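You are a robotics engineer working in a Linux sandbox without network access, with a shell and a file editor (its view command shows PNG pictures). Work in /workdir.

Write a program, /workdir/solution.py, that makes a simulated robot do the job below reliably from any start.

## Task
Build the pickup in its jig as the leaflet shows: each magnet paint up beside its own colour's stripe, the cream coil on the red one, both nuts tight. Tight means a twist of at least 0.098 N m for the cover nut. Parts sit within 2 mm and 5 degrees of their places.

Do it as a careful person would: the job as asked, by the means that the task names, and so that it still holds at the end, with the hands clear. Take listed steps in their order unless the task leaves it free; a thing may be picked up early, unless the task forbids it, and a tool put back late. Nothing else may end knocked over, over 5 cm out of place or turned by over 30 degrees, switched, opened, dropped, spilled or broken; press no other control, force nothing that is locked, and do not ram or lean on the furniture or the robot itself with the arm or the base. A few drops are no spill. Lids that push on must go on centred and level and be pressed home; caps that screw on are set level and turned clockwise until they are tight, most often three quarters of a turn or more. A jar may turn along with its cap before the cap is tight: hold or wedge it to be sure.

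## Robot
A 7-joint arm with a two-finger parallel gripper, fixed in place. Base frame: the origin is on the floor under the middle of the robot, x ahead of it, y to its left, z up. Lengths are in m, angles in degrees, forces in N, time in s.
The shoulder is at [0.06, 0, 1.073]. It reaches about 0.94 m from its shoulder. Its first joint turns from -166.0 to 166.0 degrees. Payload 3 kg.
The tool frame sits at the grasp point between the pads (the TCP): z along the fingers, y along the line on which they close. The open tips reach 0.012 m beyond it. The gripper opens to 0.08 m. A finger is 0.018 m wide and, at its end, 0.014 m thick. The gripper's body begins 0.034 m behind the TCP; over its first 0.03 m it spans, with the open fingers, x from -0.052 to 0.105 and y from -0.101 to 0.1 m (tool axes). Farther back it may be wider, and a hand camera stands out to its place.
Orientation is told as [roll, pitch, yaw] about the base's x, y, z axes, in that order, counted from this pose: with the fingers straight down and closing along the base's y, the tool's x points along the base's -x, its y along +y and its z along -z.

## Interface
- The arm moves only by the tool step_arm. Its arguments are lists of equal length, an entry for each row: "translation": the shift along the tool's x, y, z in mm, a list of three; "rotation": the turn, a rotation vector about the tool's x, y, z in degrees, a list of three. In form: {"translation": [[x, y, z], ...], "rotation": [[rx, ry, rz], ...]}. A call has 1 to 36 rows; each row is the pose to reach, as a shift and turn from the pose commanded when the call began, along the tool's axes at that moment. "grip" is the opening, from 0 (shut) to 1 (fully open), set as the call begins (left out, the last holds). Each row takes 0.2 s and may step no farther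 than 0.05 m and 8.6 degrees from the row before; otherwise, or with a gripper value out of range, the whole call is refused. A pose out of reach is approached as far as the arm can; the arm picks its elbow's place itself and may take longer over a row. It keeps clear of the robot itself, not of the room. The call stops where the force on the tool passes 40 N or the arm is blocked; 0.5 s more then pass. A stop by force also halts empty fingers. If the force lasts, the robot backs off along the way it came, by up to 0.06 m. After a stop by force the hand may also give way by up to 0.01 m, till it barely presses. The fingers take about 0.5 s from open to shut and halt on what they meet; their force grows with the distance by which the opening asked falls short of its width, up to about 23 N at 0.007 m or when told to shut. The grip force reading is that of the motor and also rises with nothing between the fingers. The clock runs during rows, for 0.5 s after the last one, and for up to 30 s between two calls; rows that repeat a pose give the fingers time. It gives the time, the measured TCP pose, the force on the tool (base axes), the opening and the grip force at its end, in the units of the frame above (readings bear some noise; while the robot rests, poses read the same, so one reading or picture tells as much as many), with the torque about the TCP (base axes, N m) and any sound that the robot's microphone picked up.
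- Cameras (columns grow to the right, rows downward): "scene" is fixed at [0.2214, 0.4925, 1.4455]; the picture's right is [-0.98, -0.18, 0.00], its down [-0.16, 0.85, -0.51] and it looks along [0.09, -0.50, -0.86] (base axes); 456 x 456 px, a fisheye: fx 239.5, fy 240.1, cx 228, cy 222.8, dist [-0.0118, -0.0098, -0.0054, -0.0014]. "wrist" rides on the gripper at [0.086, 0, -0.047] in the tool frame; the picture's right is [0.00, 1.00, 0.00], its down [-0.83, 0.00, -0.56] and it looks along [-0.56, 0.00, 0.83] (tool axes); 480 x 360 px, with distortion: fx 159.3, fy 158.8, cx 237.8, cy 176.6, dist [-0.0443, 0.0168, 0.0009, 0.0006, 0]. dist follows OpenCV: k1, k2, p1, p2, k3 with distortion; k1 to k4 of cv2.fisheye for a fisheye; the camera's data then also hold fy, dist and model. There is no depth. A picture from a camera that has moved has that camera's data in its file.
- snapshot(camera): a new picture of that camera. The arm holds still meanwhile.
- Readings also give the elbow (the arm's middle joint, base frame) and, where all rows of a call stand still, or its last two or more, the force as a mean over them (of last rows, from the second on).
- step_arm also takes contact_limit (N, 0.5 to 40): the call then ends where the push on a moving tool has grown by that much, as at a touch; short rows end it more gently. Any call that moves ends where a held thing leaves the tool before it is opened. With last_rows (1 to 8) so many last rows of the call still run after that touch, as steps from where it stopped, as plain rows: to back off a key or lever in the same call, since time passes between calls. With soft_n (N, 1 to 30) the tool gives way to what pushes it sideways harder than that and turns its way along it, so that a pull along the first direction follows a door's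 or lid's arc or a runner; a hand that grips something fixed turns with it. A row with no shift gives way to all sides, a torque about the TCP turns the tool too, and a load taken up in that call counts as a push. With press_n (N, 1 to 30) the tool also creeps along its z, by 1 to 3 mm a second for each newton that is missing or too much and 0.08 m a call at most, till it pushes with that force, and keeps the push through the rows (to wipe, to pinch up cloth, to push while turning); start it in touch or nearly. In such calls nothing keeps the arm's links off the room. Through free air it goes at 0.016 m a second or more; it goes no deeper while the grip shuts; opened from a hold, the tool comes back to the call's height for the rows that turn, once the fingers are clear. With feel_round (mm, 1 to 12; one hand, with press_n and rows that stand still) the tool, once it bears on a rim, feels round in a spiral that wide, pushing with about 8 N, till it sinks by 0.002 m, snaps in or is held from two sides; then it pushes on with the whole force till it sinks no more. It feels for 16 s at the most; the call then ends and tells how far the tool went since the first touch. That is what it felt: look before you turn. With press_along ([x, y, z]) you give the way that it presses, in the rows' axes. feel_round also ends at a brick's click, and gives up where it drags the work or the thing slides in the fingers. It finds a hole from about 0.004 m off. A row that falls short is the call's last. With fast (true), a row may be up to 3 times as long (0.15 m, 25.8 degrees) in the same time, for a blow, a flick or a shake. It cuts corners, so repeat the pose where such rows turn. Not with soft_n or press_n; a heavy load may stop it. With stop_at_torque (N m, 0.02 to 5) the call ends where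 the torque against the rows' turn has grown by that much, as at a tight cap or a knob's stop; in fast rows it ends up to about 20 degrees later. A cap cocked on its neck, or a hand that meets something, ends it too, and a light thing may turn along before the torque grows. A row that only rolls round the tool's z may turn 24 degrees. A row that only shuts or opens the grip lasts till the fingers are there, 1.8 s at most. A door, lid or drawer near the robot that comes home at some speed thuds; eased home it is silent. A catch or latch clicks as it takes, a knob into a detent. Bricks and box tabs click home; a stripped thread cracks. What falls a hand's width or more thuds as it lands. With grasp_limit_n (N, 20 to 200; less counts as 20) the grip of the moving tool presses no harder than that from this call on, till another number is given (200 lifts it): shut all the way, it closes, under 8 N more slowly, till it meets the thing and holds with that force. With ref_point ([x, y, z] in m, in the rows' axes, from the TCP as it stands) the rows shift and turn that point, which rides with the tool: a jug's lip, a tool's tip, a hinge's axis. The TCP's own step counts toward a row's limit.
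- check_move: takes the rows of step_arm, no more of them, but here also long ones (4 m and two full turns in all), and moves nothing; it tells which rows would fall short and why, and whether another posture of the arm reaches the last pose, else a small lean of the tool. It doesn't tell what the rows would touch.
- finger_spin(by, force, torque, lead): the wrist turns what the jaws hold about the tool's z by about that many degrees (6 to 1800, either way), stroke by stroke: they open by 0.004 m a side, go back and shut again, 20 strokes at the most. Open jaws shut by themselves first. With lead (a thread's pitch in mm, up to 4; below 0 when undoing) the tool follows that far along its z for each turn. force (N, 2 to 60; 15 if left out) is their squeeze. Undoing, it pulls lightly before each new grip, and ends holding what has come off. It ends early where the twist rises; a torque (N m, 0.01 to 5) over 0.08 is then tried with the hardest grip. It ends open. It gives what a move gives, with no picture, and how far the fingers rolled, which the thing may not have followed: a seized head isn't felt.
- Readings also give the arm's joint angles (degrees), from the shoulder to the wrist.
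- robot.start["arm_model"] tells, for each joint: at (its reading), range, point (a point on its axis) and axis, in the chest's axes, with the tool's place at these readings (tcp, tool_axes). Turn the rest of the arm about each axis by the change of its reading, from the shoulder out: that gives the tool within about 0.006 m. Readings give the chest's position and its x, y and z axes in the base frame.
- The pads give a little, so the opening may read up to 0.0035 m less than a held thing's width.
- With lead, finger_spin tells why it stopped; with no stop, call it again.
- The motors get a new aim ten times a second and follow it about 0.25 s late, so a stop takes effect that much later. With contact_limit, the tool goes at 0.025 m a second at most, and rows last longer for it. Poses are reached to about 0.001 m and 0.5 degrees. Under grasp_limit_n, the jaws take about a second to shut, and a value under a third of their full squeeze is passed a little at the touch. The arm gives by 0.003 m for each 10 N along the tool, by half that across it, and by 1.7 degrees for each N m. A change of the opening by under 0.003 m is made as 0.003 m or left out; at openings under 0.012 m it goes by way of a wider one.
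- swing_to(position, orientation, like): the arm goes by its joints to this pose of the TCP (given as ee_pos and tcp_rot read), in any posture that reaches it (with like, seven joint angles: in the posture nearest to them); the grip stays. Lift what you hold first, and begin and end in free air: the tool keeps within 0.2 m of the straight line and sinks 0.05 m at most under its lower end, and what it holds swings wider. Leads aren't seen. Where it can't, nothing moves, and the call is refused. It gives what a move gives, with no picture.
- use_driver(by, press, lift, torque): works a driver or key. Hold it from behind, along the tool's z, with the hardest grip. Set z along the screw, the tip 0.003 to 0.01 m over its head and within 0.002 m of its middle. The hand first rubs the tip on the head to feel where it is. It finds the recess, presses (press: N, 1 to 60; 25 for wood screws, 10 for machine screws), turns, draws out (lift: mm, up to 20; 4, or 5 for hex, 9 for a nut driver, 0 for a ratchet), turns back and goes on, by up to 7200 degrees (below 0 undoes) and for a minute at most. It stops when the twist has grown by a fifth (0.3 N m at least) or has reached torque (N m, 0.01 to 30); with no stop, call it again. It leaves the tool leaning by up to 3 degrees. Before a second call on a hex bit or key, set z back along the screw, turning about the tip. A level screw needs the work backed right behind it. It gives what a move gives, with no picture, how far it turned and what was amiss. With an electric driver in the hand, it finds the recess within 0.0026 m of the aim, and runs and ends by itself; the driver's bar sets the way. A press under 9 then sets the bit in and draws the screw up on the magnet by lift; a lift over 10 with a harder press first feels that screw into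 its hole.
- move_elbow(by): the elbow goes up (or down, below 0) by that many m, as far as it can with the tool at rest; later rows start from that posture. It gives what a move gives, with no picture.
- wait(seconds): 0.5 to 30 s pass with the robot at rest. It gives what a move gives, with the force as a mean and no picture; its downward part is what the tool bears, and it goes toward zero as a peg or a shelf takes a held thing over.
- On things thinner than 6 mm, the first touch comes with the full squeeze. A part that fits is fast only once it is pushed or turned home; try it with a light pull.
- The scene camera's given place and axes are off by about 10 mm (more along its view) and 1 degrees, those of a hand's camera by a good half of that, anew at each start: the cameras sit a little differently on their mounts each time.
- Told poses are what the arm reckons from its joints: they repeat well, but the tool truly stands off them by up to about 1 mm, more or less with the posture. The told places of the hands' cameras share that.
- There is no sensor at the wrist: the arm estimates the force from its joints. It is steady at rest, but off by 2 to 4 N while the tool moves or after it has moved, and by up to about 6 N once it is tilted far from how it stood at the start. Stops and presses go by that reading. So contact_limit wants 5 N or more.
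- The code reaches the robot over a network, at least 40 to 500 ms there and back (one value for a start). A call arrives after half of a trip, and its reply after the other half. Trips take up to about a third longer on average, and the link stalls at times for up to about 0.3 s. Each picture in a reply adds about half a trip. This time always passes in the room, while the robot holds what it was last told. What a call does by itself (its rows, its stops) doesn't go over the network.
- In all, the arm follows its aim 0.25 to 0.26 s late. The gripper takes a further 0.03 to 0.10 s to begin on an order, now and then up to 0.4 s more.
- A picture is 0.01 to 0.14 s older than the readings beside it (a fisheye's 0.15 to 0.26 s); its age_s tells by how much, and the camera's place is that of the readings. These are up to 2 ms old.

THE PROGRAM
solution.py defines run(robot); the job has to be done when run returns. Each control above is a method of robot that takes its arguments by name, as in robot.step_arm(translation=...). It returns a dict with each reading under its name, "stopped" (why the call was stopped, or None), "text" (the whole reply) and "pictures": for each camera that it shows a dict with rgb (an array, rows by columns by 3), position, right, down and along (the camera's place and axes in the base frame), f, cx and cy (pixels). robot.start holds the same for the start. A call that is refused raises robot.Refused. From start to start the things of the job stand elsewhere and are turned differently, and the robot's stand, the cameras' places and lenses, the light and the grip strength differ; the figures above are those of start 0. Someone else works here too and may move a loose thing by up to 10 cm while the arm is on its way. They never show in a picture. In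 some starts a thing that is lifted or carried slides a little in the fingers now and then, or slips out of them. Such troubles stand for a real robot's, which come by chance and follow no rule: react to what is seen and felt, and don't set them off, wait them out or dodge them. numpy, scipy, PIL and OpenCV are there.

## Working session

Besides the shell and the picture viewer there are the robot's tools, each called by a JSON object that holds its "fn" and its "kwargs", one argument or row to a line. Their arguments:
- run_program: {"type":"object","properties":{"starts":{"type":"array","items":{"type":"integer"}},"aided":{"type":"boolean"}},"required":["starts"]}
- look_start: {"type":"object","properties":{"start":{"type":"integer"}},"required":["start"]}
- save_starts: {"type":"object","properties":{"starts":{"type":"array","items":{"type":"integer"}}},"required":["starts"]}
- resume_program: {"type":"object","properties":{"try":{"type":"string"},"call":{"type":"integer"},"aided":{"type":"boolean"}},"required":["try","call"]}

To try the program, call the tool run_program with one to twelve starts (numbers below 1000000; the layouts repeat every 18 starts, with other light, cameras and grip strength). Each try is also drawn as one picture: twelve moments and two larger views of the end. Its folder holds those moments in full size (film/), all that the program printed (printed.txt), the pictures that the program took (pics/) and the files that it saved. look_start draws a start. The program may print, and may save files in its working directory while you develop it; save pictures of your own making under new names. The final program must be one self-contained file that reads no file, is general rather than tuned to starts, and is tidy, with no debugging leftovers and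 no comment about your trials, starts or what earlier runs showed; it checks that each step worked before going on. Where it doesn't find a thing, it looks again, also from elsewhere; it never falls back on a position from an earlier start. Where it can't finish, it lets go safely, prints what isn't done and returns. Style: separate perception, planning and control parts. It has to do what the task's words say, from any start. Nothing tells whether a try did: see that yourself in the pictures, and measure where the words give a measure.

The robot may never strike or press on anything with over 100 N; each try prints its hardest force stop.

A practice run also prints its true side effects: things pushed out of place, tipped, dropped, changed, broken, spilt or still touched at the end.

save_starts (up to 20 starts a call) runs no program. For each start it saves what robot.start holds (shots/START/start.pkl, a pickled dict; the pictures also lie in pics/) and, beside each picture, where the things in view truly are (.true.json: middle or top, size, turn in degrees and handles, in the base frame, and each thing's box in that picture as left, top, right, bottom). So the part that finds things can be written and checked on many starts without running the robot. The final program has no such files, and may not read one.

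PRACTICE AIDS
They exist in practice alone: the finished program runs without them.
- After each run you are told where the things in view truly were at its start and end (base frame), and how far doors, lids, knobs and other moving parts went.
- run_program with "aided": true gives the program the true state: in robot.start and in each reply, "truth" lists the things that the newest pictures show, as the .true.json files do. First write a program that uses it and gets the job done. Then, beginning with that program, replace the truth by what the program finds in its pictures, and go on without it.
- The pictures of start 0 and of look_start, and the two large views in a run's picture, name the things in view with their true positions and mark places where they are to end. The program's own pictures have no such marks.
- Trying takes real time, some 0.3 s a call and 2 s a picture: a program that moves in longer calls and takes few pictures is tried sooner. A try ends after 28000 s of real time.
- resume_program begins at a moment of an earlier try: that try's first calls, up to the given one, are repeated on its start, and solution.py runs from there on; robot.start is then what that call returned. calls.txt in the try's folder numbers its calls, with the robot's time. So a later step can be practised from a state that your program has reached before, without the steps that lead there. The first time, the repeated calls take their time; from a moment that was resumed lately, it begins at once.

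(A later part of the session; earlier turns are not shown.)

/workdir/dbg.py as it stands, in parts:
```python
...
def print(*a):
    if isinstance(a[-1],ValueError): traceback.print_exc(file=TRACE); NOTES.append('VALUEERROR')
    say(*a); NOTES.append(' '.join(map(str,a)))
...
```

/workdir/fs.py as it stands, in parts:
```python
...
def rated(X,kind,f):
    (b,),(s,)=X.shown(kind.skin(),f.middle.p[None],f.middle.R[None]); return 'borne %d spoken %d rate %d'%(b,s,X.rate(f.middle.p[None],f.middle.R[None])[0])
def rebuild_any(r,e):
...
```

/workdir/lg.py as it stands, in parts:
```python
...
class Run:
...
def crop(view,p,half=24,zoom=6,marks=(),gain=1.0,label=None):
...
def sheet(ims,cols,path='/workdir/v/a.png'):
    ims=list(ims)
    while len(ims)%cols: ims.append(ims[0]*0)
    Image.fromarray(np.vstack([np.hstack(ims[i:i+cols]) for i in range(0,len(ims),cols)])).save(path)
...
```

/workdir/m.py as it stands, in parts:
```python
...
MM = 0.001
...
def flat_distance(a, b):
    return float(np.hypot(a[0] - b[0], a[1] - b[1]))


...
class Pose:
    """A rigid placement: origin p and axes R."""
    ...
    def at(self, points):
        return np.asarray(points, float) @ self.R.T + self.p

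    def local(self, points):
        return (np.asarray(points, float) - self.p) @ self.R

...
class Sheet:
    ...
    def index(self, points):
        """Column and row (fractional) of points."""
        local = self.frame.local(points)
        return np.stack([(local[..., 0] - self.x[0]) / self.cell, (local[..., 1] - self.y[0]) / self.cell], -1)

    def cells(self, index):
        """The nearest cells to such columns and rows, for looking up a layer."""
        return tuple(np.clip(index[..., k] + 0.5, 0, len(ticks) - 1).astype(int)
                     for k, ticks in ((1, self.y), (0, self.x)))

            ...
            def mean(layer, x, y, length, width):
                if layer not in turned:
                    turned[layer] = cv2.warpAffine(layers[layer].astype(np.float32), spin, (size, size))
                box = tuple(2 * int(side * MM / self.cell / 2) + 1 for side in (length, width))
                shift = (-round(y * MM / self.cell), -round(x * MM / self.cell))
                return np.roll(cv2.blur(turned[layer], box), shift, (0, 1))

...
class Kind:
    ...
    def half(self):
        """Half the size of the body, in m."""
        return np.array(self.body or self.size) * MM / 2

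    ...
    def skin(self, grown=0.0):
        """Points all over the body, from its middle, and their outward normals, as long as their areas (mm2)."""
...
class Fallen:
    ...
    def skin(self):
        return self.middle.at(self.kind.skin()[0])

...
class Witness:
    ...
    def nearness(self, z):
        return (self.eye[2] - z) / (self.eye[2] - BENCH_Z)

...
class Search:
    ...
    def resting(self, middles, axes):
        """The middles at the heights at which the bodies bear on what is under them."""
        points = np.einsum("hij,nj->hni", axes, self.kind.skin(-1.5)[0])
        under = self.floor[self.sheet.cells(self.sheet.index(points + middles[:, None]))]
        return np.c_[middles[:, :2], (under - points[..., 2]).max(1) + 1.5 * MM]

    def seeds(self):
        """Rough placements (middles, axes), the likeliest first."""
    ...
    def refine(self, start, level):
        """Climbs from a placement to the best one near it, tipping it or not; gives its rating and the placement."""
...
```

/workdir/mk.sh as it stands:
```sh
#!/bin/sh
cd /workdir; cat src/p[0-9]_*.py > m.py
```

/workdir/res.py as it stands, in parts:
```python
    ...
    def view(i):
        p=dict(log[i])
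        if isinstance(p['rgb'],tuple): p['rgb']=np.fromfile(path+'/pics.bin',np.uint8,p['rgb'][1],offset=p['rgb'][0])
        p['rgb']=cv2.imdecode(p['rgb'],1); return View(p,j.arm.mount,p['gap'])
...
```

```bash
cd /workdir; cat src/p6_find.py; cat lg.py fs.py t93.py
```

```text
# ======================================================================================
# Perception: finding the parts on the bench
# ======================================================================================

def materials_of(tint):
    """How much each cell looks like each material, from its tint relative to the bare bench."""
    light, red, blue = np.moveaxis(tint, -1, 0)
    warm = red - blue
    grey = ramp(warm, 0.15, 0.3) * ramp(-warm, -1.0, -0.8)
    layers = {
        "pale": grey * ramp(light, -0.35, 0.05),
        "dark": grey * ramp(-light, 0.0, 0.3),
        "steel": grey * ramp(light, -0.55, -0.25),
        "wood": ramp(warm, 0.7, 0.9) * ramp(-red, -1.1, -0.8),
        "brass": ramp(-blue, 0.5, 0.7) * ramp(-red, -0.9, -0.7),
        "red": ramp(red, 0.8, 1.2),
        "blue": ramp(-warm, 0.35, 0.65),
    }
    layers["wood or paint"] = np.minimum(ramp(warm, 0.6, 0.8) + layers["blue"], 1.0)
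    return layers


class Mosaic:
    """Several views laid on one sheet; at the right height (mm over the bench) they agree on what lies there."""

    def __init__(self, views, sheet):
        self.views, self.sheet = views, sheet
        self.ranges = np.array([np.linalg.norm(sheet.points - view.camera.p, axis=-1) for view in views], np.float32)

    def tints(self, height):
        for view in self.views:
            colours, seen = self.sheet.lay(view, BENCH_Z + height * MM)
            yield tint_of(colours) - view.bench_tint, seen

    @lru_cache(12)
    def materials(self, height, voters=5):
        """What the nearest views agree on."""
        tints, seen = map(np.array, zip(*self.tints(height)))
        nearest = np.argsort(np.where(seen, self.ranges, np.inf), 0)
        turns = np.arange(voters)[:, None, None] % np.maximum(seen.sum(0), 1)
        votes = np.take_along_axis(tints, np.take_along_axis(nearest, turns, 0)[..., None], 0)
        return materials_of(np.sort(votes, 0)[voters // 2] * seen.any(0)[..., None])

    @lru_cache(16)
    def clear(self, height):
        """The cells through which some view shows the bare bench."""
        bare = np.any([seen & (ranges < 0.45) & (np.abs(cv2.blur(tint[..., 1] - tint[..., 2], (3, 3))) < 0.15)
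                       for (tint, seen), ranges in zip(self.tints(height), self.ranges)], 0)
        return self.sheet.opened(bare, 4 * MM)

    def rings(self, height, radius):
        """For each cell, how well the edges round it follow a circle, whatever their contrast."""
        cell = self.sheet.cell / MM
        grain, total = 0.0, 0.05
        for (tint, seen), ranges in zip(self.tints(height), self.ranges):
            smooth = cv2.GaussianBlur(tint * np.float32([1, 2.5, 2.5]), (0, 0), 0.7 / cell)
            down, across = np.gradient(smooth, cell, axis=(0, 1))
            slope, weight = across + 1j * down, seen * (0.15 / ranges) ** 3
            grain = grain + weight * (slope ** 2).sum(2) / ((np.abs(slope) ** 2).sum(2) + 0.025 ** 2)
            total = total + weight
        steps = np.arange(-int((radius + 2) / cell), int((radius + 2) / cell) + 1) * cell
        around = steps + 1j * steps[:, None]
        band = np.exp(-0.5 * ((np.abs(around) - radius) / 0.6) ** 2)
        kernel = band / band.sum() * np.exp(2j * np.angle(around))
        return sum(cv2.filter2D(part(grain / total), -1, part(kernel)) for part in (np.real, np.imag))

    def find(self, kind, support, allowed=True, count=1):
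        """The likeliest things of a kind that stand `support` mm over the bench, on the allowed cells."""
        height, level = support + kind.face, BENCH_Z + support * MM
        if kind is POLE:
            return [Thing(kind, Pose.level(self.sheet.points[spot]).at_height(level), 3 * score)
                    for score, spot in self.sheet.peaks(self.rings(height, 4.6) * allowed, count, 9 * MM)]
        shown = allowed & ~self.clear(height) if kind.small else allowed
        placements = self.sheet.search(
            {material: self.materials(height)[material] * shown for _, material, *_ in kind.pattern},
            lambda mean: sum(weight * mean(*term) for weight, *term in kind.pattern),
            [0] if kind.round else range(0, 180, 10 if kind.small else 6), count, apart=0.9 * kind.size[1] * MM)
        things = []
        for score, pose in placements:
            views = nearest_views(self.views, pose.at_height(BENCH_Z + height * MM).p, 4)
            if score > 0.3 and views:
                pose, met = fit_pose(views, kind.outline, pose.at_height(level),
                                     (3, 3, 0, 0, 0, 0 if kind.round else 6), (3.5, 2.5, 1.5))
                things.append(Thing(kind, pose, score + met))
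        return things


class Survey:
    """What a set of views shows of the bench: the loose parts, and the height of whatever else is there."""

    CREDIBLE, CERTAIN = 1.1, 1.7
    TALLEST = 0.27
    CARDS_FROM, CARD_SLOPE = 0.14, 1.4    # behind this line stand the leaflets, leaning back

    def __init__(self, views, jig, built, wanted, phantoms, earlier):
        self.sheet = Sheet(bench_frame(jig), 0.51, 0.30, 1.5 * MM)
        self.mosaic = Mosaic(views, self.sheet)
        self.front = int(np.median(np.argmax(self.mosaic.clear(0), 0)))
        self.built, self.phantoms, self.former = built, phantoms, earlier.loose if earlier else []
        self.things = [Thing(JIG, jig.at_height(BENCH_Z)), *built]
        for kind in (HOLDER, COVER, BASEPLATE, CREAM_COIL, BLACK_COIL, *MAGNETS):
            if kind in wanted or kind is HOLDER:
                self.find_large(kind)
        self.find_rest()
        self.ground = self.measure_ground()
        self.find_small([NUT], wanted.count(NUT))
        self.find_small([POLE, LYING_POLE], wanted.count(POLE))
        if earlier:    # what has come since is a fallen part
            self.ground = np.minimum(self.ground, earlier.ground)

    @cached_property
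    def clutter(self):
        """Points on the tops and sides of all that is no known part, and along the bench's front edge."""
        tops = np.dstack([self.sheet.points[..., :2], ndimage.maximum_filter(self.ground, 3)])[::3, ::3]
        points = [tops[tops[..., 2] > BENCH_Z], self.sheet.points[self.front, ::3]]
        for z in BENCH_Z + np.arange(0.012, self.TALLEST, 0.012):
            higher = tops[..., 2] > z
            points.append(tops[higher & ~ndimage.binary_erosion(higher, border_value=1)] * (1, 1, 0) + z * UP)
        return np.vstack(points)

    def depth(self, points):
        """How far behind the bench's front edge points are."""
        return self.sheet.frame.local(points)[..., 1] - self.sheet.y[self.front]

    @property
    def loose(self):
        return [thing for thing in self.things if thing.kind not in (JIG, HOLDER) and thing not in self.built]

    def of_kind(self, *kinds):
        return [thing for thing in self.things if thing.kind in kinds]

    def keep(self, found, count):
        """Adds the most credible finds, of which no two share a spot; what was learnt of a spot before counts too."""
        kept = []
        for thing in found:
            thing.belief = max(other.belief for other in [thing, *filter(thing.matches, self.former)])
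        for thing in sorted(found, key=lambda thing: -thing.belief):
            false = sum(map(thing.matches, self.phantoms))
            if (thing.belief > self.CREDIBLE + false * (self.CERTAIN - self.CREDIBLE)
                    and all(flat_distance(thing.pose.p, other.pose.p) > 9.4 * MM for other in kept)):
                kept.append(thing)
        self.things += kept[:count]

    def discard_under(self, points):
        """Forgets the small loose parts within the outline of a body: they were mistaken bits of it."""
        for thing in self.loose:
            if thing.kind.small and np.linalg.norm((points - thing.pose.p)[:, :2], axis=1).min() < 3 * MM:
                self.things.remove(thing)

    def find_large(self, kind):
        allowed = ~footprints(self.things, self.sheet) & (self.depth(self.sheet.points) > 0)
        supports = (0, REST.size[2]) if kind in MAGNETS else (0,)
        self.keep([thing for support in supports for thing in self.mosaic.find(kind, support, allowed)], 1)

    def find_rest(self):
        """The rest lies squarely under the magnets while both are on it; they hide much of it then."""
        raised = [thing.pose for thing in self.loose if thing.kind in MAGNETS and thing.pose.p[2] > BENCH_Z]
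        allowed = ~footprints([thing for thing in self.things if thing.kind not in MAGNETS], self.sheet)
        if len(raised) == 2:
            middle = Pose((raised[0].p + raised[1].p) / 2, raised[0].R).at_height(BENCH_Z)
            self.things.append(Thing(REST, middle))
        else:
            self.keep(self.mosaic.find(REST, 0, allowed), 1)

    def find_small(self, kinds, count):
        """Small parts may be on the bench, on the jig, or on or in the holder."""
        if not count:
            return
        open_ground = self.sheet.shrunk(self.ground == BENCH_Z, 6 * MM) & (self.mosaic.ranges.min(0) < 0.34)
        places = [(self.mosaic, 0, open_ground & ~footprints(self.things, self.sheet, 1.0))]
        for base in self.of_kind(JIG, HOLDER):
            length, width, height = base.kind.size
            sheet = Sheet(base.pose, (length + 30) * MM / 2, (width + 30) * MM / 2, MM)
            mosaic = Mosaic(self.mosaic.views, sheet)
            allowed = base.footprint(sheet, 2.0) & ~footprints([t for t in self.things if t is not base], sheet)
            places += [(mosaic, support, allowed) for support in ((10, height) if base.kind is HOLDER else (height,))]
        self.keep([thing for kind in kinds for mosaic, support, allowed in places
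                   if kind.round or support == 0
                   for thing in mosaic.find(kind, support, allowed, count + 2 if kind.round else 4)], count + 2)

    def measure_ground(self):
        """Heights of all that is bigger than a nut and no known part, carved out by the lines of sight."""
        bulk = ~self.mosaic.clear(0) & ~footprints(self.things, self.sheet, 6.0)
        bulk[:self.front + 6] = False
        bulk = standing = self.sheet.opened(bulk, 14 * MM)
        heights = np.zeros(bulk.shape)
        for height in (20, 40, 60, 90, 130):
            heights[standing] = height * MM
            standing = standing & ~self.mosaic.clear(height)
        heights[standing] = self.TALLEST
        behind, cells = self.sheet.y[:, None] > self.CARDS_FROM, np.cumsum(bulk, 0)
        cells -= np.maximum.accumulate(cells * ~(bulk | behind), 0)
        cards = np.minimum(self.CARD_SLOPE * self.sheet.cell * cells, self.TALLEST) * bulk
        heights = np.where(behind, ndimage.maximum_filter1d(cards, 13), heights)
        heights[:self.front] = -BENCH_Z
        return BENCH_Z + heights


POLE_GLINT = 1.1 * MM    # a pole's near bevel shines and its far one is hidden, so its top seems this much nearer


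def recognise(thing, views):
    """The pose in which close views show a thing near where it is thought to be, and how well they do (0 to 1)."""
    kind = thing.kind
    if kind is POLE:
        sheet = Sheet(thing.pose, 14 * MM, 14 * MM, 0.2 * MM)
        near = np.hypot(*np.meshgrid(sheet.x, sheet.y)) < 5 * MM
        pole, = Mosaic(views, sheet).find(kind, (thing.pose.p[2] - BENCH_Z) / MM, near)
        towards = heading(bearing(np.mean([view.camera.p for view in views], 0) - pole.pose.p))
        return Pose(pole.pose.p - POLE_GLINT * towards, thing.pose.R), pole.belief / 3
    return fit_pose(views, kind.outline, thing.pose, (10, 10, 0, 0, 0, 0 if kind.round else 10), (5, 3, 2, 1.5))


def rounder_ahead(coil, view):
    """From a view over a coil's middle: how much fuller the corners at its -x end are than those at its +x end."""
    fuller = 0.0
    for x, y in product((-1, 1), repeat=2):
        outward = heading(bearing((x, y)))
        points = [[(47.65 * x, 11.2 * y, 14.2) - depth * outward + aside * np.cross(UP, outward)
                   for aside in (-1.5, 0, 1.5)] for depth in (0.4, 3.1, 5.8)]
        outside, corner, inside = view.sample(view.project(coil.pose.at(np.array(points) * MM))).mean(1)
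        fuller -= x * np.clip((corner - outside) @ (inside - outside) / (((inside - outside) ** 2).sum() + 1), 0, 1)
    return fuller


def seated_pose(thing, views):
    """The pose in which the views show a large part in its seat; None if they don't."""
    outline = studs_outline if thing.kind is BASEPLATE else thing.kind.outline
    pose, met = fit_pose(views, outline, thing.pose, (3, 3, 0, 0, 0, 3), (5, 3, 2, 1.5))
    near = flat_distance(pose.p, thing.pose.p) < 2 * MM and pose.angle_to(thing.pose) < 3
    return pose if near and met > (0.2 if thing.kind is COVER else 0.45) else None
import pickle,glob,sys,time
import numpy as np, cv2
from PIL import Image
import m
from m import *
np.set_printoptions(suppress=True,precision=3,linewidth=200)
KINDS={k.name:k for k in vars(m).values() if isinstance(k,Kind)}
NAME={BASEPLATE:'baseplate',RED_MAGNET:'red magnet',BLUE_MAGNET:'blue magnet',CREAM_COIL:'cream coil',BLACK_COIL:'black coil',COVER:'pickup cover',REST:'magnet rest',HOLDER:'pole holder',NUT:'cover nut',POLE:'pole piece',LYING_POLE:'pole piece'}
class Run:
    def __init__(s,n,start=None):
        s.dir=sorted(glob.glob(f'/workdir/runs/{n:03d}_start{"*" if start is None else start}'))[0] if isinstance(n,int) else n
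        s.log,s.ev=pickle.load(open(s.dir+'/log.pkl','rb'))
        j=[e for e in s.ev if e[0]=='jig']
        s.mount,s.jig=(j[-1][1],Pose.level(j[-1][2],j[-1][3])) if j else (np.zeros(7),None)
        s.raw=M=np.r_[s.mount,0,0,0]; s.mount=Mount(CAMERA_AT+M[7:10],Pose(M[:3],Rotation.from_rotvec(M[3:6]).as_matrix()),M[6])
    def view(s,i):
        p=dict(s.log[i])
        if isinstance(p['rgb'],tuple): p['rgb']=np.fromfile(s.dir+'/pics.bin',np.uint8,p['rgb'][1],offset=p['rgb'][0])
        p['rgb']=cv2.imdecode(p['rgb'],1)
        return View(p,s.mount,p['gap']) if p['model']!='fisheye' else View(p)
    def load(s,i):
        l=s.log[i]['load']; return l and Thing(KINDS[l[0]],Pose(l[1],l[2]))
    def seen(s):
        for e in s.ev:
            if e[0]=='seen': yield dict(i=e[1]-1,n=e[2],kind=KINDS[e[3]],before=Pose(e[4],e[5]),pose=Pose(e[6],e[7]),shown=e[8],tag=e[9],truth=e[10])
def crop(view,p,half=24,zoom=6,marks=(),gain=1.0,label=None):
    c=np.round(view.project(np.array(p))).astype(int)
    M=np.array([[zoom,0,zoom*(half-c[0])+zoom/2-.5],[0,zoom,zoom*(half-c[1])+zoom/2-.5]],float)
    im=cv2.warpAffine(np.clip(view.rgb*gain,0,255).astype(np.uint8),M,(2*half*zoom,)*2,flags=cv2.INTER_CUBIC)
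    for pts,col in marks:
        for q in view.project(np.array(pts)).reshape(-1,2): cv2.circle(im,tuple(np.round(M[:,:2]@q+M[:,2]).astype(int)),1,col,-1)
    im=np.ascontiguousarray(im[::-1,::-1])
    if label is not None: cv2.putText(im,str(label),(3,14),0,0.45,(255,255,0),1)
    return im
def sheet(ims,cols,path='/workdir/v/a.png'):
    ims=list(ims)
    while len(ims)%cols: ims.append(ims[0]*0)
    Image.fromarray(np.vstack([np.hstack(ims[i:i+cols]) for i in range(0,len(ims),cols)])).save(path)
def survey_of(r,i,built=()):
    e=[e for e in r.ev if e[0]=='survey' and e[1]<=i+1][-1]
    S=Survey.__new__(Survey); S.sheet=Sheet(bench_frame(r.jig),0.51,0.30,1.5*MM); S.ground,S.front=e[2],e[3]
    S.things=[Thing(KINDS[n],Pose(p,R),b) for n,p,R,b in e[4]]
    S.built=[t for t in S.things if t.kind is not JIG and t.belief==1 and flat_distance(t.pose.p,r.jig.p)<0.07]
    return S
from lg import *
import os
def searches(kinds=None,pat='runs/0[2-9]*'):
    for d in sorted(glob.glob(pat)):
        if not os.path.exists(d+'/log.pkl'): continue
        try: r=Run('/workdir/'+d)
        except Exception: continue
        for e in r.ev:
            if e[0]=='find' and (kinds is None or e[3] in kinds) and len(e)>8 and r.jig and any(x[0]=='survey' and x[1]<=e[1] for x in r.ev): yield r,e
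def rebuild(r,e):
    S=survey_of(r,e[1]); S.things=[Thing(KINDS[n],Pose(p,R),b) for n,p,R,b,_ in e[5]]; S.built=[t for t,x in zip(S.things,e[5]) if x[4]]
    i=e[1]-1; work=[]; views=[]
    if 'search' not in r.log[i]['tag']: return None
    while r.log[i]['tag'].endswith('search/look_over_work'): work.insert(0,i); i-=1
    while r.log[i]['tag'].endswith('search/look_round'): views.insert(0,i); i-=1
    rec=m.Record([r.view(i) for i in range(e[7]-4,e[7])],[])
    X=Search(KINDS[e[3]],S,Sheet(Pose.level(e[4]),0.2,0.2,MM),[r.view(i) for i in views],[r.view(i) for i in work],rec)
    tr=[t for p in r.log[e[1]-10:e[1]+2] for t in p['truth'] or [] if t['name']==NAME[KINDS[e[3]]]]
    return X,tr,views+work
_so=survey_of
def survey_of(r,i):
    S=_so(r,i); S.ground=S.ground.astype(float).round(6)
    if int(r.dir.split('/')[-1][:3])<32: S.ground=np.where(S.sheet.y[:,None]>0.14,m.ndimage.maximum_filter1d(S.ground,13),S.ground)
    return S
def rated(X,kind,f):
    (b,),(s,)=X.shown(kind.skin(),f.middle.p[None],f.middle.R[None]); return 'borne %d spoken %d rate %d'%(b,s,X.rate(f.middle.p[None],f.middle.R[None])[0])
def rebuild_any(r,e):
    o=rebuild(r,e)
    if o: return o
    S=survey_of(r,e[1]); S.things=[Thing(KINDS[n],Pose(p,R),b) for n,p,R,b,_ in e[5]]; S.built=[t for t,x in zip(S.things,e[5]) if x[4]]
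    i=e[1]-1
    if not r.log[i]['tag'].endswith('look_over_bench/look_over_work'): return None
    rec=m.Record([r.view(i) for i in range(e[7]-4,e[7])],[])
    X=Search(KINDS[e[3]],S,S.sheet,[r.view(k) for k in range(i-20,i-3)],[r.view(k) for k in range(i-3,i+1)],rec)
    tr=[t for p in r.log[i-20:i+1] for t in p['truth'] or [] if t['name']==NAME[KINDS[e[3]]]]
    return X,tr,list(range(i-20,i+1))
from fs import *
r=Run(57,132); e=[e for e in r.ev if e[0]=='find' and e[3]=='red magnet'][0]
X,tr,idx=rebuild_any(r,e); t=tr[-1]; print(t)
kind=X.kind
mid=Pose(np.array(t['centre']),turn('xz',(90,t['yaw'])))
print('true',rated(X,kind,Fallen(kind,mid)), 'resting',X.resting(mid.p[None],mid.R[None]),mid.p)
starts=[]
for start in map(Pose,*X.seeds()):
    if len(starts)<4 and all(flat_distance(start.p, other.p) > 2 * kind.half[1] or abs(start.R[:, 2] @ other.R[:, 2]) < 0.6 for other in starts): starts.append(start)
for s in starts:
    a,p=X.refine(s,True); b,q=X.refine(p,False)
    print(r.jig.local(s.p)*1000,s.R[:,2],'->',r.jig.local(p.p)*1000,p.R[:,2],rated(X,kind,Fallen(kind,p)),'|',r.jig.local(q.p)*1000,q.R[:,2],rated(X,kind,Fallen(kind,q)))
ims=[]
for w in X.witnesses:
    c=X.sheet.cells(X.sheet.index(mid.p)); ev=w.evidence[c[0]-100:c[0]+100,c[1]-100:c[1]+100]
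    im=np.dstack([np.clip(ev,0,1)*255,0*ev,np.clip(-ev,0,1)*255]).astype(np.uint8)
    pts=mid.at(kind.skin()[0]); cc=X.sheet.cells(w.foot + (X.sheet.index(pts) - w.foot) / w.nearness(pts[..., 2:]))
    im=np.ascontiguousarray(im); 
    for a,b in zip(cc[0]-c[0]+100,cc[1]-c[1]+100):
        if 0<=a<200 and 0<=b<200: im[a,b,1]=255
    ims.append(cv2.resize(im,None,fx=1.5,fy=1.5))
sheet(ims,5)
```

```bash
cd /workdir; cat runs/061_start136/printed.txt | cut -c1-700; n=$(grep -n "thread didn" runs/061_start136/trace.txt | head -1 | cut -d: -f1); sed -n "$((n-45)),$((n+28))p" runs/061_start136/trace.txt | cut -c1-330
```

```text
['1x DROP baseplate', '9x Setback: dropped', '1x DROP black coil', '1x SLIP black coil step 3', '1x Setback: the black coil has slipped from the fingers', '4x DROP pole piece', '1x DROP cover', '2x DROP nut', "1x Setback: the nut's thread didn't take", '19x Setback: no nut is to be seen', '1x Not done: fitting a nut']
END todo 1 calls 3243 pics 1298 t 5032.6 MB 736 cpu 746
[1878|741]       seen nut 2 shown 0.94 moved [-0.1  0.1] 0.0 | true [ 1.7  1.1 -0.5]  tilt 0
[1881|742]    lower off [-0.12  0.28  0.37]
[1883|743]     gap 14.8 N 33.0 grasp [ 0.   0.  16.3] tilt 0
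[1885|743] DROP nut [-69.  -8.  50.]
[1886|743] Setback: dropped
[1886|743] recover
[1889|743]  retrieve
[1910|753]      FOUND nut [-141.  -63.   -4.] sideways z [0.7  0.72 0.04] bench True down False | true [0.7 0.8 0.3] tilt 90 yaw -89
[1910|753]   tip
[1910|753]    lift_off
[1910|753]     drag
[1914|754]          ! step_arm stopped in row 12: the force on the tool changed by as much as was ask F [0.3, -1.5, 0.0] gap 0.0 []
[1915|755]       lower off [0.71 0.02 3.  ]
[1915|755]      touch -0.2
[1939|765]      FOUND nut [-138.  -59.   -4.] sideways z [0.82 0.58 0.06] bench True down False | true [1.  0.9 0.4] tilt 90 yaw -89
[1939|765]   tip
[1939|765]    lift_off
[1939|765]     drag
[1943|766]          ! step_arm stopped in row 12: the force on the tool changed by as much as was ask F [0.4, -1.5, -0.8] gap 0.0 []
[1944|767]       lower off [-0.13 -0.49  2.97]
[1944|767]      touch -0.2
[1968|777]      FOUND nut [-127.  -69.   -7.] upright z [-0.01 -0.01  1.  ] bench True down False | true [ 1.1  1.  -0.3] tilt 180 yaw -29
[1968|777]   visit nut[-127.  -69.  -12.]b3.00
[1968|777]    straighten_arm
[1974|778]       seen nut 1 shown 1.00 moved [-0.3 -0.3] 0.0 | true [ 1.4  1.3 -0.5]  tilt 180
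[1974|778]  look_over_bench
[1974|778]   straighten_arm
[2021|799]  [('magne', -214, 109, -12, 1.84), ('nut', -127, -69, -12, 3.0), ('nut', 287, 168, -12, 2.01)]
[2021|799] fetch nut(-61.0, 0, 25)
[2021|799]  visit nut[-127.  -69.  -12.]b3.00
[2023|800]      seen nut 1 shown 0.98 moved [-0.1 -0.1] 0.0 | true [ 1.3  1.3 -0.5]  tilt 180
[2025|801]       seen nut 2 shown 0.90 moved [ 0. -0.] 0.0 | true [ 1.3  1.4 -0.5]  tilt 180
[2028|802]    lower off [-0.   -0.02 -0.58]
[2030|803]     gap 14.9 N 33.2 grasp [ 0.   0.  16.3] tilt 0
[2031|803] insert nut(-61.0, 0, 25)
[2033|804]    held nut [-1.2 -0.7  0. ] tilt 180 vs 0 
[2035|805]     held nut [-1.2 -0.5 -0.5] tilt 180 vs 0 
[2035|805]  lower off [ 0.08  0.22 -0.02]
[2038|805]  tip
[2038|805]   lift_off
[2043|807]    lower off [-0.08 -0.01  0.04]
[2046|808]    set_down
[2048|809]       held nut [ 2.3 -1.1 -3.6] tilt 110 vs 0 
[2050|810]        held nut [ 1.7 -0.7 -3.3] tilt 110 vs 0 
[2050|810]     lower off [0.13 0.09 0.37]
[2053|810] Setback: the nut's thread didn't take
[2053|810] recover
[2056|810]  retrieve
[2077|820]      FOUND nut [ -64. -107.   -4.] sideways z [ 0.03 -1.   -0.01] bench True down True | true [ 1.4  1.1 -0. ] tilt 90 yaw 89
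[2077|820]   tip
[2077|820]    lift_off
[2082|822]     lower off [ 0.15 -0.56  0.09]
[2085|823]     set_down
[2087|824]        held nut [-0.3  0.4 -2.3] tilt 90 vs 0 
[2088|824]         ! step_arm stopped in row 7: the force on the tool changed by as much as was aske F [0.5, -1.2, 0.8] gap 0.0146 []
[2089|825]         held nut [-0.8  0.5 -2. ] tilt 90 vs 0 
[2089|825]      lower off [ 0.15 -0.68  1.05]
[2113|835]      FOUND nut [ -59. -105.   -5.] sideways z [-1.   -0.01 -0.02] bench True down True | true [0.7 0.8 0.7] tilt 90 yaw 89
[2113|835]   tip
[2113|835]    lift_off
[2118|837]     lower off [-0.34  0.17  0.28]
[2121|838]     set_down
[2123|839]        held nut [ 1.  -0.1 -2.8] tilt 26 vs 0 
[2125|840]         held nut [ 0.8 -0.6 -2.9] tilt 26 vs 0 
[2125|840]      lower off [0.25 0.59 0.22]
[2149|850]      FOUND nut [ -63. -105.   -7.] upright z [-0.02 -0.02  1.  ] bench True down False | true [ 1.   0.8 -0. ] tilt 0 yaw 15
[2149|850]   visit nut[ -63. -105.  -12.]b3.00
[2149|850]    straighten_arm
[2155|851]       seen nut 1 shown 1.00 moved [-0.2  0. ] 0.0 | true [ 1.2  0.7 -0.5]  tilt 0
[2155|851]  look_over_bench
[2155|851]   straighten_arm
[2202|872]  [('magne', -214, 109, -12, 1.84), ('nut', -63, -105, -12, 3.0), ('nut', 287, 169, -12, 2.01)]
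[2202|872] fetch nut(-61.0, 0, 25)
[2202|872]  visit nut[ -63. -105.  -12.]b3.00
```

```bash
cd /workdir; for s in 137 138; do cat runs/061_start$s/printed.txt | cut -c1-700; grep -n -B6 -A12 "fell short" runs/061_start$s/trace.txt | cut -c1-260 | head -70; done
```

```text
['1x Setback: the fingers shut to 0 mm on the pole piece', '1x DROP red magnet', '9x Setback: dropped', '5x DROP pole piece', '1x SLIP pole piece step 11', '2x Setback: the pole piece has slipped from the fingers', '1x SLIP lying pole piece step 12', '1x Setback: the lying pole piece has slipped from the fingers', '1x Setback: the arm fell short of its aim', '1x SLIP pole piece step 12', '1x DROP cover', '2x DROP nut', '1x The pickup is built.']
END todo 0 calls 2642 pics 1023 t 4599.8 MB 702 cpu 464
437-[1515|604]       seen lying pole piece 2 shown 0.78 moved [-0.  0.] -0.2 | true [ 1.8 -0.1  0.2] 91.9 tilt 90
438-[1518|605]    lower off [-0.01 -0.44  0.38]
439-[1520|606]     gap 8.2 N 36.1 grasp [-7.8  0.  16.4] tilt 40
440-[1521|606]  set_down
441-[1523|606]     ! step_arm  F [-2.1, 3.0, -3.4] gap 0.0082 ['out of reach, approached as far as the arm can: row 1 (row 1: joint 6 at its end (1 is at the shoulder); short by 0.005 m and 5.0 degrees)']
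442-[1523|606]     short [-1.  4. 15.] 5 turn 190 27 rows 39 [-48.5, 59.4, 51.1, 147.9, -5.5, -32.8, -67.4] []
443:[1523|606] Setback: the arm fell short of its aim
444-[1523|606] recover
445-[1523|606]  straighten_arm
446-[1528|606]  set_down
447-[1530|607]     held lying pole piece [0.8 1.6 1.1] tilt 90 vs 0 
448-[1531|607]      ! step_arm stopped in row 7: the force on the tool changed by as much as was aske F [-1.4, 2.1, -1.5] gap 0.0082 []
449-[1532|608]      held lying pole piece [0.5 1.7 0.4] tilt 90 vs 0 
450-[1532|608]   lower off [-0.27  0.2   0.73]
451-[1540|610]    lower off [-0.02  1.06  0.03]
452-[1540|610]   touch -3.2
453-[1542|610]  look_over_bench
454-[1542|610]   straighten_arm
455-[1589|631]  [('cover', 196, -2, -12, 2.11), ('magne', -208, 61, -12, 1.84), ('nut', 225, 87, -12, 2.06), ('nut', 38, 152, -12, 2.03), ('lying', 45, -105, -12, 3.0), ('lying', -15, -104, -12, 3.0), ('lying', 69, 63, -12, 3.0), ('pole ', -278, -101, 4, 1.19)
['3x DROP pole piece', '6x Setback: dropped', '2x Setback: the arm fell short of its aim', '1x Setback: the arm finds no way over the bench', '1x DROP cover', '1x Setback: the fingers met something over the cover', "1x Setback: the cover isn't where it was seen", '2x DROP nut', '1x The pickup is built.']
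END todo 0 calls 1826 pics 668 t 3545.2 MB 700 cpu 306
258-[735|283]       seen lying pole piece 2 shown 0.69 moved [-0.1  0. ] 0.0 | true [ 0.7 -0.1  0.2] 90.8 tilt 90
259-[738|284]    lower off [-0.01 -0.13 -0.26]
260-[740|285]     gap 8.4 N 20.1 grasp [ 7.8 -0.  16.4] tilt 40
261-[741|285]  set_down
262-[742|285]     ! step_arm  F [1.3, -0.4, 0.7] gap 0.0084 ["out of reach, approached as far as the arm can: row 34 (row 34: the arm would meet the robot's body; short by 0.009 m and 5.0 degrees)"]
263-[742|285]     short [47.  5. 56.] 26 turn 177 -38 rows 41 [128.7, 31.7, -42.9, 129.7, 158.7, 10.4, -129.2] []
264:[742|285] Setback: the arm fell short of its aim
265-[742|285] recover
266-[742|285]  straighten_arm
267-[743|285]     ! step_arm  F [1.3, -1.1, -1.4] gap 0.0084 ['out of reach, approached as far as the arm can: row 7 (row 7: joint 5, 6 at its end (1 is at the shoulder); short by 0.005 m and 2.0 degrees)']
268-[743|285]     short [-45. -18. -30.] 19 turn -9 -23 rows 12 [70.8, 34.3, 5.9, 99.1, 163.3, -32.7, -146.2] []
269-[744|285]     ! step_arm  F [0.5, -0.1, -1.3] gap 0.0084 ['out of reach, approached as far as the arm can: row 1 (row 1: joint 5, 6 at its end (1 is at the shoulder); short by 0.018 m and 0.0 degrees)']
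270-[744|285]     short [  -0.   -0. -175.] 1 turn -17 -17 rows 7 [70.6, 33.1, 6.2, 99.8, 163.2, -32.6, -146.1] []
271-[745|285]     ! step_arm  F [0.3, -0.5, -1.1] gap 0.0084 ['out of reach, approached as far as the arm can: row 1 (row 1: joint 5, 6 at its end (1 is at the shoulder); short by 0.021 m and 1.0 degrees)']
272-[745|285]     short [  -1.   -1. -167.] 0 turn -17 -17 rows 6 [70.1, 31.9, 6.6, 100.5, 163.2, -32.7, -146.0] []
273-[746|285]     ! step_arm  F [0.7, -0.5, -1.7] gap 0.0084 ['out of reach, approached as far as the arm can: row 1 (row 1: joint 5, 6 at its end (1 is at the shoulder); short by 0.02 m and 1.0 degrees)']
274-[746|285]     short [   0.   -1. -158.] 1 turn -17 -17 rows 6 [69.7, 30.6, 7.1, 101.1, 163.1, -32.8, -146.1] []
275-[747|285]     ! step_arm  F [1.7, -0.6, -0.3] gap 0.0084 ['out of reach, approached as far as the arm can: row 1 (row 1: joint 5, 6 at its end (1 is at the shoulder); short by 0.019 m and 1.0 degrees)']
276-[747|285]     short [  -0.   -1. -152.] 1 turn -17 -17 rows 6 [70.1, 29.4, 6.9, 101.9, 162.6, -32.7, -145.4] []
--
316-[767|285]     short [  0.  -1. -12.] 1 turn -15 -15 rows 1 [62.5, 9.0, 13.9, 110.5, 164.6, -32.6, -148.1] []
317-[768|285]     ! step_arm  F [2.1, 0.6, -1.0] gap 0.0084 ['out of reach, approached as far as the arm can: row 1 (row 1: joint 5, 6 at its end (1 is at the shoulder); short by 0.007 m and 0.0 degrees)']
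318-[771|285] Setback: the arm finds no way over the bench
319-[771|285] recover
320-[772|285]    ! step_arm  F [1.4, -0.2, 1.5] gap 0.0084 ['out of reach, approached as far as the arm can: row 2 (row 2: joint 5, 6 at its end (1 is at the shoulder); short by 0.005 m and 0.0 degrees)']
321-[772|285]    short [ -1.  -2. -17.] 0 turn -2 -2 rows 6 [51.1, 8.4, 28.6, 50.6, 158.4, -32.6, -144.8] []
322:[772|285] Setback: the arm fell short of its aim
323-[772|285] recover
324-[772|285]  straighten_arm
325-[773|285]     ! step_arm  F [0.7, -0.2, 1.7] gap 0.0084 ['out of reach, approached as far as the arm can: row 7 (row 7: joint 5, 6 at its end (1 is at the shoulder); short by 0.028 m and 5.0 degrees)']
326-[773|285]     short [ -9.  26. 546.] 75 turn -2 -23 rows 27 [42.9, 1.2, 31.6, 72.2, 164.5, -32.6, -147.3] []
327-[774|285]     ! step_arm  F [0.1, 1.0, 1.5] gap 0.0084 ['out of reach, approached as far as the arm can: row 9 (row 9: joint 6 at its end (1 is at the shoulder); short by 0.013 m and 0.0 degrees)']
328-[774|285]     short [  1.  -1. 153.] 0 turn -8 -8 rows 14 [114.2, -4.4, -38.8, 139.6, 18.2, -33.0, 2.3] []
329-[775|285]     ! step_arm  F [0.6, 0.7, 0.5] gap 0.0084 ['out of reach, approached as far as the arm can: row 2 (row 2: joint 6 at its end (1 is at the shoulder); short by 0.028 m and 2.0 degrees)']
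330-[775|285]     short [ -1.   1. 129.] 2 turn -8 -8 rows 6 [-4.2, -6.7, 72.9, 141.4, 1.0, -32.9, 23.7] []
331-[776|285]     ! step_arm  F [1.1, 0.4, 2.4] gap 0.0084 ['out of reach, approached as far as the arm can: row 1 (row 1: joint 6 at its end (1 is at the shoulder); short by 0.019 m and 1.0 degrees)']
332-[776|285]     short [ -0.   1. 123.] 1 turn -9 -9 rows 5 [-11.2, -7.7, 79.1, 141.4, -1.4, -32.9, 26.9] []
333-[777|285]     ! step_arm  F [0.2, 0.3, 1.6] gap 0.0084 ['out of reach, approached as far as the arm can: row 1 (row 1: joint 6 at its end (1 is at the shoulder); short by 0.023 m and 0.0 degrees)']
334-[777|285]     short [  0.   0. 121.] 0 turn -9 -9 rows 5 [-12.2, -7.4, 80.4, 141.5, -0.8, -33.2, 26.3] []
```

```bash
cd /workdir; n=$(grep -n "thread didn" runs/061_start136/trace.txt | head -1 | cut -d: -f1); sed -n "$((n+29)),$((n+100))p" runs/061_start136/trace.txt | cut -c1-260
```

```text
[2204|873]      seen nut 1 shown 1.00 moved [-0.4  0.1] 0.0 | true [ 1.1  0.6 -0.5]  tilt 0
[2206|874]       seen nut 2 shown 0.93 moved [ 0. -0.] 0.0 | true [ 1.1  0.7 -0.5]  tilt 0
[2209|875]    lower off [-0.19 -0.31  0.28]
[2211|876]     gap 15.1 N 33.2 grasp [ 0.   0.  16.3] tilt 0
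[2212|876] insert nut(-61.0, 0, 25)
[2214|877]    held nut [-0.7 -1.2 -0.2] tilt 0 vs 0 
[2215|877]     ! step_arm stopped in row 8: the force on the tool changed by as much as was aske F [0.1, -1.8, 0.7] gap 0.0151 []
[2216|878]     held nut [-1.3 -0.3 -0.3] tilt 0 vs 0 
[2216|878]  lower off [ 0.17 -0.09  4.24]
[2216|878]  screw
[2217|878]     ! finger_spin  F [0.2, -0.6, -1.4] gap 0.0254 ['fingers rolled: 720.0', 'strokes: 5']
[2218|878]     ! finger_spin  F [-1.3, -1.6, -1.1] gap 0.0254 ['fingers rolled: 720.0', 'strokes: 5']
[2219|878]     ! finger_spin  F [-0.2, -1.8, -1.0] gap 0.025 ['fingers rolled: 720.0', 'strokes: 5']
[2220|878]     ! finger_spin the twist at the wrist rose to the torque asked for F [-0.9, -2.1, -2.2] gap 0.025 ['fingers rolled: 321.0', 'strokes: 5', 'stopped: the twist at the wrist rose to the torque asked for']
[2225|878]   wring 90.0
[2229|878]   wring 90.0
[2232|878]      ! step_arm stopped in row 2: the torque grew by the amount asked; the commanded p F [-1.3, -0.4, -1.0] gap 0.0151 []
[2233|878]   wring 1.2
[2236|878]      ! step_arm stopped in row 3: the torque grew by the amount asked; the commanded p F [-0.9, -0.9, -0.5] gap 0.0149 []
[2237|878]   wring 13.6
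[2244|879]      ! step_arm stopped in row 12: the force on the tool changed by as much as was ask F [-0.8, -1.4, 0.0] gap 0.0 []
[2245|880]   lower off [ 0.53 -0.04  3.49]
[2245|880]  touch 0.3
[2256|884] tick_off nut(-61.0, 0, 25)
[2256|884] fetch nut(61.0, 0, 25)
[2256|884]  visit nut[287. 169. -12.]b2.01
[2258|885]      seen nut 1 shown 0.95 moved [-0.1 -0.5] 0.0 | true [ 1.7  1.7 -0.5]  tilt 0
[2260|886]       seen nut 2 shown 0.92 moved [0.1 0.2] 0.0 | true [ 1.6  1.5 -0.5]  tilt 0
[2263|887]    lower off [0.1  0.15 0.49]
[2265|888]     gap 14.8 N 32.9 grasp [ 0.   0.  16.3] tilt 0
[2267|888] DROP nut [43.  3. 42.]
[2268|888] Setback: dropped
[2268|888] recover
[2271|888]  retrieve
[2292|898]      NOT FOUND nut [(-62, 1, 31, 0), (45, 3, 31, 0)]
[2292|898]  look_over_bench
[2292|898]   straighten_arm
[2339|919]  [('magne', -214, 109, -12, 1.84)]
[2339|919]    NOT FOUND nut [(-62, 1, 31, 0), (45, 3, 31, 0)]
[2339|919] fetch nut(61.0, 0, 25)
[2339|919] Setback: no nut is to be seen
[2339|919] recover
[2342|919]  look_over_bench
[2342|919]   straighten_arm
[2389|940]  [('magne', -214, 109, -12, 1.84)]
[2389|940]    NOT FOUND nut [(-62, 1, 31, 0), (45, 3, 31, 0)]
[2389|940] fetch nut(61.0, 0, 25)
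[2389|940] Setback: no nut is to be seen
[2389|940] recover
[2392|940]  look_over_bench
[2392|940]   straighten_arm
[2439|961]  [('magne', -214, 109, -12, 1.84)]
[2439|961]    NOT FOUND nut [(-62, 1, 31, 0), (45, 3, 31, 0)]
[2439|961] fetch nut(61.0, 0, 25)
[2439|961] Setback: no nut is to be seen
[2439|961] recover
[2442|961]  look_over_bench
[2442|961]   straighten_arm
[2489|982]  [('magne', -214, 109, -12, 1.84)]
[2489|982]    NOT FOUND nut [(-62, 1, 31, 0), (45, 3, 31, 0)]
[2489|982] fetch nut(61.0, 0, 25)
[2489|982] Setback: no nut is to be seen
[2489|982] recover
[2492|982]  look_over_bench
[2492|982]   straighten_arm
[2539|1003]  [('magne', -214, 109, -12, 1.84)]
[2539|1003]    NOT FOUND nut [(-62, 1, 31, 0), (45, 3, 31, 0)]
[2539|1003] fetch nut(61.0, 0, 25)
[2539|1003] Setback: no nut is to be seen
[2539|1003] recover
[2542|1003]  look_over_bench
[2542|1003]   straighten_arm
```

```bash
cd /workdir; sed -n 334,420p runs/061_start138/trace.txt | grep -v "! step_arm  F" | cut -c1-220; sed -n 250,258p runs/061_start138/trace.txt | cut -c1-200
```

```text
[777|285]     short [  0.   0. 121.] 0 turn -9 -9 rows 5 [-12.2, -7.4, 80.4, 141.5, -0.8, -33.2, 26.3] []
[778|285]     short [  0.  -0. 120.] 1 turn -9 -9 rows 5 [-11.4, -7.6, 79.4, 141.5, -1.2, -32.5, 26.6] []
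[779|285]     short [ -0.  -0. 119.] 0 turn -9 -9 rows 5 [-12.5, -7.3, 80.7, 141.5, -0.7, -32.8, 26.0] []
[780|285]     short [  0.   0. 117.] 0 turn -9 -9 rows 4 [-14.1, -7.0, 82.5, 141.6, -0.1, -33.1, 25.3] []
[781|285]     short [ -0.   0. 115.] 1 turn -9 -9 rows 4 [-13.9, -7.1, 82.3, 141.6, -0.2, -32.6, 25.3] []
[782|285]     short [  0.   1. 112.] 0 turn -9 -9 rows 4 [-17.8, -8.0, 85.8, 141.6, -1.2, -33.0, 27.1] []
[783|285]     short [ -0.   0. 105.] 1 turn -9 -9 rows 4 [-20.7, -8.1, 88.9, 141.8, -0.8, -32.7, 26.7] []
[784|285]     short [ -0.  -1. 101.] 1 turn -10 -10 rows 4 [-21.0, -5.3, 90.8, 142.0, 3.3, -32.5, 21.5] []
[785|285]     short [-1. -1. 97.] 1 turn -10 -10 rows 4 [-23.0, -5.3, 93.5, 142.3, 5.1, -32.6, 20.2] []
[786|285]     short [ 0. -1. 95.] 0 turn -10 -10 rows 4 [-24.4, -6.7, 93.8, 142.4, 2.4, -32.9, 23.4] []
[787|285]     short [-0. -1. 92.] 1 turn -10 -10 rows 4 [-24.0, -6.5, 93.5, 142.7, 2.7, -32.6, 23.0] []
[788|285]     short [-0.  0. 90.] 0 turn -10 -10 rows 4 [-26.1, -7.0, 95.4, 142.7, 1.9, -32.9, 24.0] []
[789|285]     short [-0. -1. 87.] 1 turn -10 -10 rows 4 [-25.6, -6.9, 94.9, 142.9, 2.1, -32.6, 23.6] []
[790|285]     short [-0.  1. 79.] 1 turn -10 -10 rows 3 [-32.9, -6.6, 102.7, 142.9, 2.9, -32.8, 23.0] []
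[791|285]     short [-0. -2. 72.] 1 turn -11 -11 rows 3 [-28.1, -13.9, 93.5, 143.2, -8.8, -32.6, 38.3] []
[792|285]     short [-0. -0. 68.] 0 turn -11 -11 rows 3 [-33.7, -9.3, 102.4, 143.5, 0.2, -32.9, 27.3] []
[793|285]     short [ 0.  0. 66.] 0 turn -12 -12 rows 3 [-34.0, -9.4, 102.6, 143.5, 0.0, -32.5, 27.6] []
[794|285]     short [ 0.  1. 64.] 0 turn -12 -12 rows 3 [-35.5, -10.1, 103.9, 143.3, -0.8, -32.8, 28.7] []
[795|285]     short [ 0. -0. 62.] 0 turn -12 -12 rows 3 [-36.5, -10.5, 104.7, 143.4, -1.4, -33.1, 29.4] []
[796|285]     short [-1.  0. 59.] 0 turn -12 -12 rows 3 [-39.9, -8.9, 109.3, 143.4, 1.8, -32.8, 25.5] []
[797|285]     short [ 0.  0. 57.] 0 turn -12 -12 rows 2 [-40.8, -9.5, 110.0, 143.5, 1.1, -33.1, 26.5] []
[798|285]     short [ 0. -0. 54.] 1 turn -12 -12 rows 2 [-41.4, -9.5, 110.4, 143.5, 0.4, -32.6, 27.2] []
[799|285]     short [-0.  1. 44.] 1 turn -12 -12 rows 2 [-41.0, -12.4, 108.6, 143.4, -3.7, -32.6, 32.6] []
[800|285]     short [ 0. -1. 41.] 0 turn -12 -12 rows 2 [-46.0, -10.7, 114.8, 143.5, -0.2, -33.0, 28.4] []
[801|285]     short [ 0.  1. 38.] 1 turn -12 -12 rows 2 [-46.4, -11.2, 115.1, 143.4, -0.7, -32.7, 29.0] []
[802|285]     short [ 1.  1. 29.] 1 turn -13 -13 rows 2 [-49.0, -12.5, 117.0, 143.3, -2.9, -33.1, 31.8] []
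[803|285]     short [-1.  1. 21.] 1 turn -13 -13 rows 1 [-49.3, -13.9, 117.4, 143.1, -2.6, -32.5, 32.7] []
[806|285]  set_down
[808|286]     held lying pole piece [0.4 0.7 1.3] tilt 90 vs 0 
[809|286]      ! step_arm stopped in row 7: the force on the tool changed by as much as was aske F [1.3, -0.4, 1.9] gap 0.0084 []
[810|287]      held lying pole piece [0.7 0.9 0.9] tilt 90 vs 0 
[810|287]   lower off [-0.31  0.1   0.61]
[818|289]    lower off [0.12 0.73 0.29]
[818|289]   touch -2.9
[820|289]  look_over_bench
[820|289]   straighten_arm
[867|310]  [('cover', 272, 96, -12, 2.12), ('magne', -208, 47, -12, 1.82), ('nut', 216, 185, -12, 2.09), ('nut', 85, 107, -12, 2.01), ('lying', 0, -105, -12, 3.0), ('pole ', -300, 19, -12, 2.46), ('pole ', -209, 136, -12
[867|310] fetch pole piece(18, -12.8, 8)
[867|310]  visit lying pole piece[   0. -105.  -12.]b3.00
[869|311]      seen lying pole piece 1 shown 0.72 moved [ 0.2 -0.1] -2.7 | true [0.9 0.8 0.2] -89.4 tilt 90
[871|312]       seen lying pole piece 2 shown 0.53 moved [0.4 0.5] -0.1 | true [0.5 0.3 0.2] -89.4 tilt 90
[874|313]    lower off [-0.37  0.1   0.38]
[876|314]     gap 8.4 N 19.8 grasp [-7.8 -0.  16.4] tilt 40
[877|314]  set_down
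[880|315]     held lying pole piece [-0.8 -1.   1. ] tilt 179 vs 90 
[882|316]      held lying pole piece [-1.  -0.7  1.4] tilt 179 vs 90 
[882|316]   lower off [ 0.35 -0.03  0.63]
[885|316]  visit pole piece[-100. -181.  -12.]b3.00
[885|316]   straighten_arm
[891|317]      seen pole piece 1 shown 0.90 moved [0.3 0.2] 0.0 | true [1.3 0.5 0. ]  tilt 180
[893|318]       seen pole piece 2 shown 0.89 moved [ 0.2 -0.2] 0.0 | true [1.1 0.7 0. ]  tilt 180
[896|319]    lower off [0.66 0.43 0.23]
[898|320]     gap 8.6 N 20.0 grasp [ 0.   0.  25.3] tilt 0
[900|320] DROP pole piece [ 42. -10.  42.]
[901|320] Setback: dropped
[901|320] recover
[904|320]  retrieve
[925|330]      FOUND pole piece [ 26. -18.  27.] sideways z [-0.96  0.29 -0.  ] bench False down False | true [ 0.2 -0.2  0.3] tilt 91 yaw 87
[925|330]   lift_off
[930|332]    lower off [ 0.25 -0.45  0.4 ]
[933|333]    set_down
[718|279]      gap 8.4 N 19.8 grasp [12.2  0.  17. ] tilt 36
[719|279]   set_down
[722|280]      held lying pole piece [ 1.  -0.3  0.6] tilt 91 vs 0 
[724|281]       held lying pole piece [1.3 0.2 0.5] tilt 91 vs 0 
[724|281]    lower off [-0.5  -0.07  0.38]
[727|281]  visit lying pole piece[150. 105. -12.]b3.00
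[727|281]   straighten_arm
[733|282]      seen lying pole piece 1 shown 1.00 moved [-1.5  2.9] 3.2 | true [ 0.6 -0.1  0.2] 90.8 tilt 90
[735|283]       seen lying pole piece 2 shown 0.69 moved [-0.1  0. ] 0.0 | true [ 0.7 -0.1  0.2] 90.8 tilt 90
```

```bash
cd /workdir; sh mk.sh; cat > t95.py <<'E'
from fs import *
r=Run(61,136); es=[e for e in r.ev if e[0]=='find' and e[3]=='nut' and e[8] is None]
e=es[0]
X,tr,idx=rebuild_any(r,e); t=max(tr,key=lambda t:r.jig.local(t['centre'])[0]); print(t)
kind=X.kind
mid=Pose(np.array(t['centre']))
print('true',rated(X,kind,Fallen(kind,mid)), 'resting',X.resting(mid.p[None],mid.R[None]),mid.p)
starts=[]
for start in map(Pose,*X.seeds()):
    if len(starts)<4 and all(flat_distance(start.p, other.p) > 2 * kind.half[1] or abs(start.R[:, 2] @ other.R[:, 2]) < 0.6 for other in starts): starts.append(start)
for s in starts:
    a,p=X.refine(s,True); b,q=X.refine(p,False)
    print(r.jig.local(s.p)*1000,s.R[:,2],'->',r.jig.local(p.p)*1000,p.R[:,2],rated(X,kind,Fallen(kind,p)),'|',r.jig.local(q.p)*1000,q.R[:,2],rated(X,kind,Fallen(kind,q)))
print('least',3.5 * kind.half[0] * kind.half[1] / MM ** 2)
ims=[]
for w in X.witnesses[-4:]:
    pts=mid.at(kind.skin()[0]); cc=X.sheet.cells(w.foot + (X.sheet.index(pts) - w.foot) / w.nearness(pts[..., 2:]))
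    c=[int(np.mean(x)) for x in cc]; ev=w.evidence[c[0]-48:c[0]+48,c[1]-48:c[1]+48]
    im=np.dstack([np.clip(ev,0,1)*255,0*ev,np.clip(-ev,0,1)*255]).astype(np.uint8)
    im=np.ascontiguousarray(im); 
    for a,b in zip(cc[0]-c[0]+48,cc[1]-c[1]+48):
        if 0<=a<96 and 0<=b<96: im[a,b,1]=255
    ims.append(cv2.resize(im,None,fx=3,fy=3))
ims+=[crop(r.view(i),mid.p,24,6) for i in idx[-4:]]+[crop(r.view(i),mid.p,24,6) for i in range(e[7]-4,e[7])]
sheet(ims,4)
E
python t95.py
```

```text
{'name': 'cover nut', 'centre': [0.585, 0.239, 0.783], 'size': [0.015, 0.015, 0.011], 'yaw': 7.0, 'tilt': 0, 'foot_top_z': [0.777, 0.788]}
true borne 928 spoken 936 rate 880 resting [[0.585 0.239 0.784]] [0.585 0.239 0.783]
[45.068  1.923 30.6  ] [0. 0. 1.] -> [47.054  1.377 30.6  ] [0. 0. 1.] borne 946 spoken 947 rate 942 | [46.803  1.377 33.067] [0.469 0.223 0.855] borne 930 spoken 931 rate 980
[45.068  1.923 32.518] [ 0. -1.  0.] -> [47.173  1.319 32.518] [-0.004 -1.     0.   ] borne 869 spoken 870 rate 863 | [46.634  1.078 33.699] [-0.501 -0.156 -0.851] borne 924 spoken 925 rate 984
[45.068  1.923 32.518] [ 1. -0.  0.] -> [47.595  1.74  32.518] [ 1.    -0.001  0.   ] borne 837 spoken 839 rate 831 | [46.899  1.377 32.511] [ 0.18  -0.268 -0.946] borne 937 spoken 938 rate 970
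[-153.894  -44.243    9.5  ] [0. 0. 1.] -> [-150.78   -32.155    9.5  ] [0. 0. 1.] borne -9 spoken 10 rate 38 | [-150.78   -32.155    9.5  ] [0. 0. 1.] borne -9 spoken 10 rate 38
least 196.87499999999997
```

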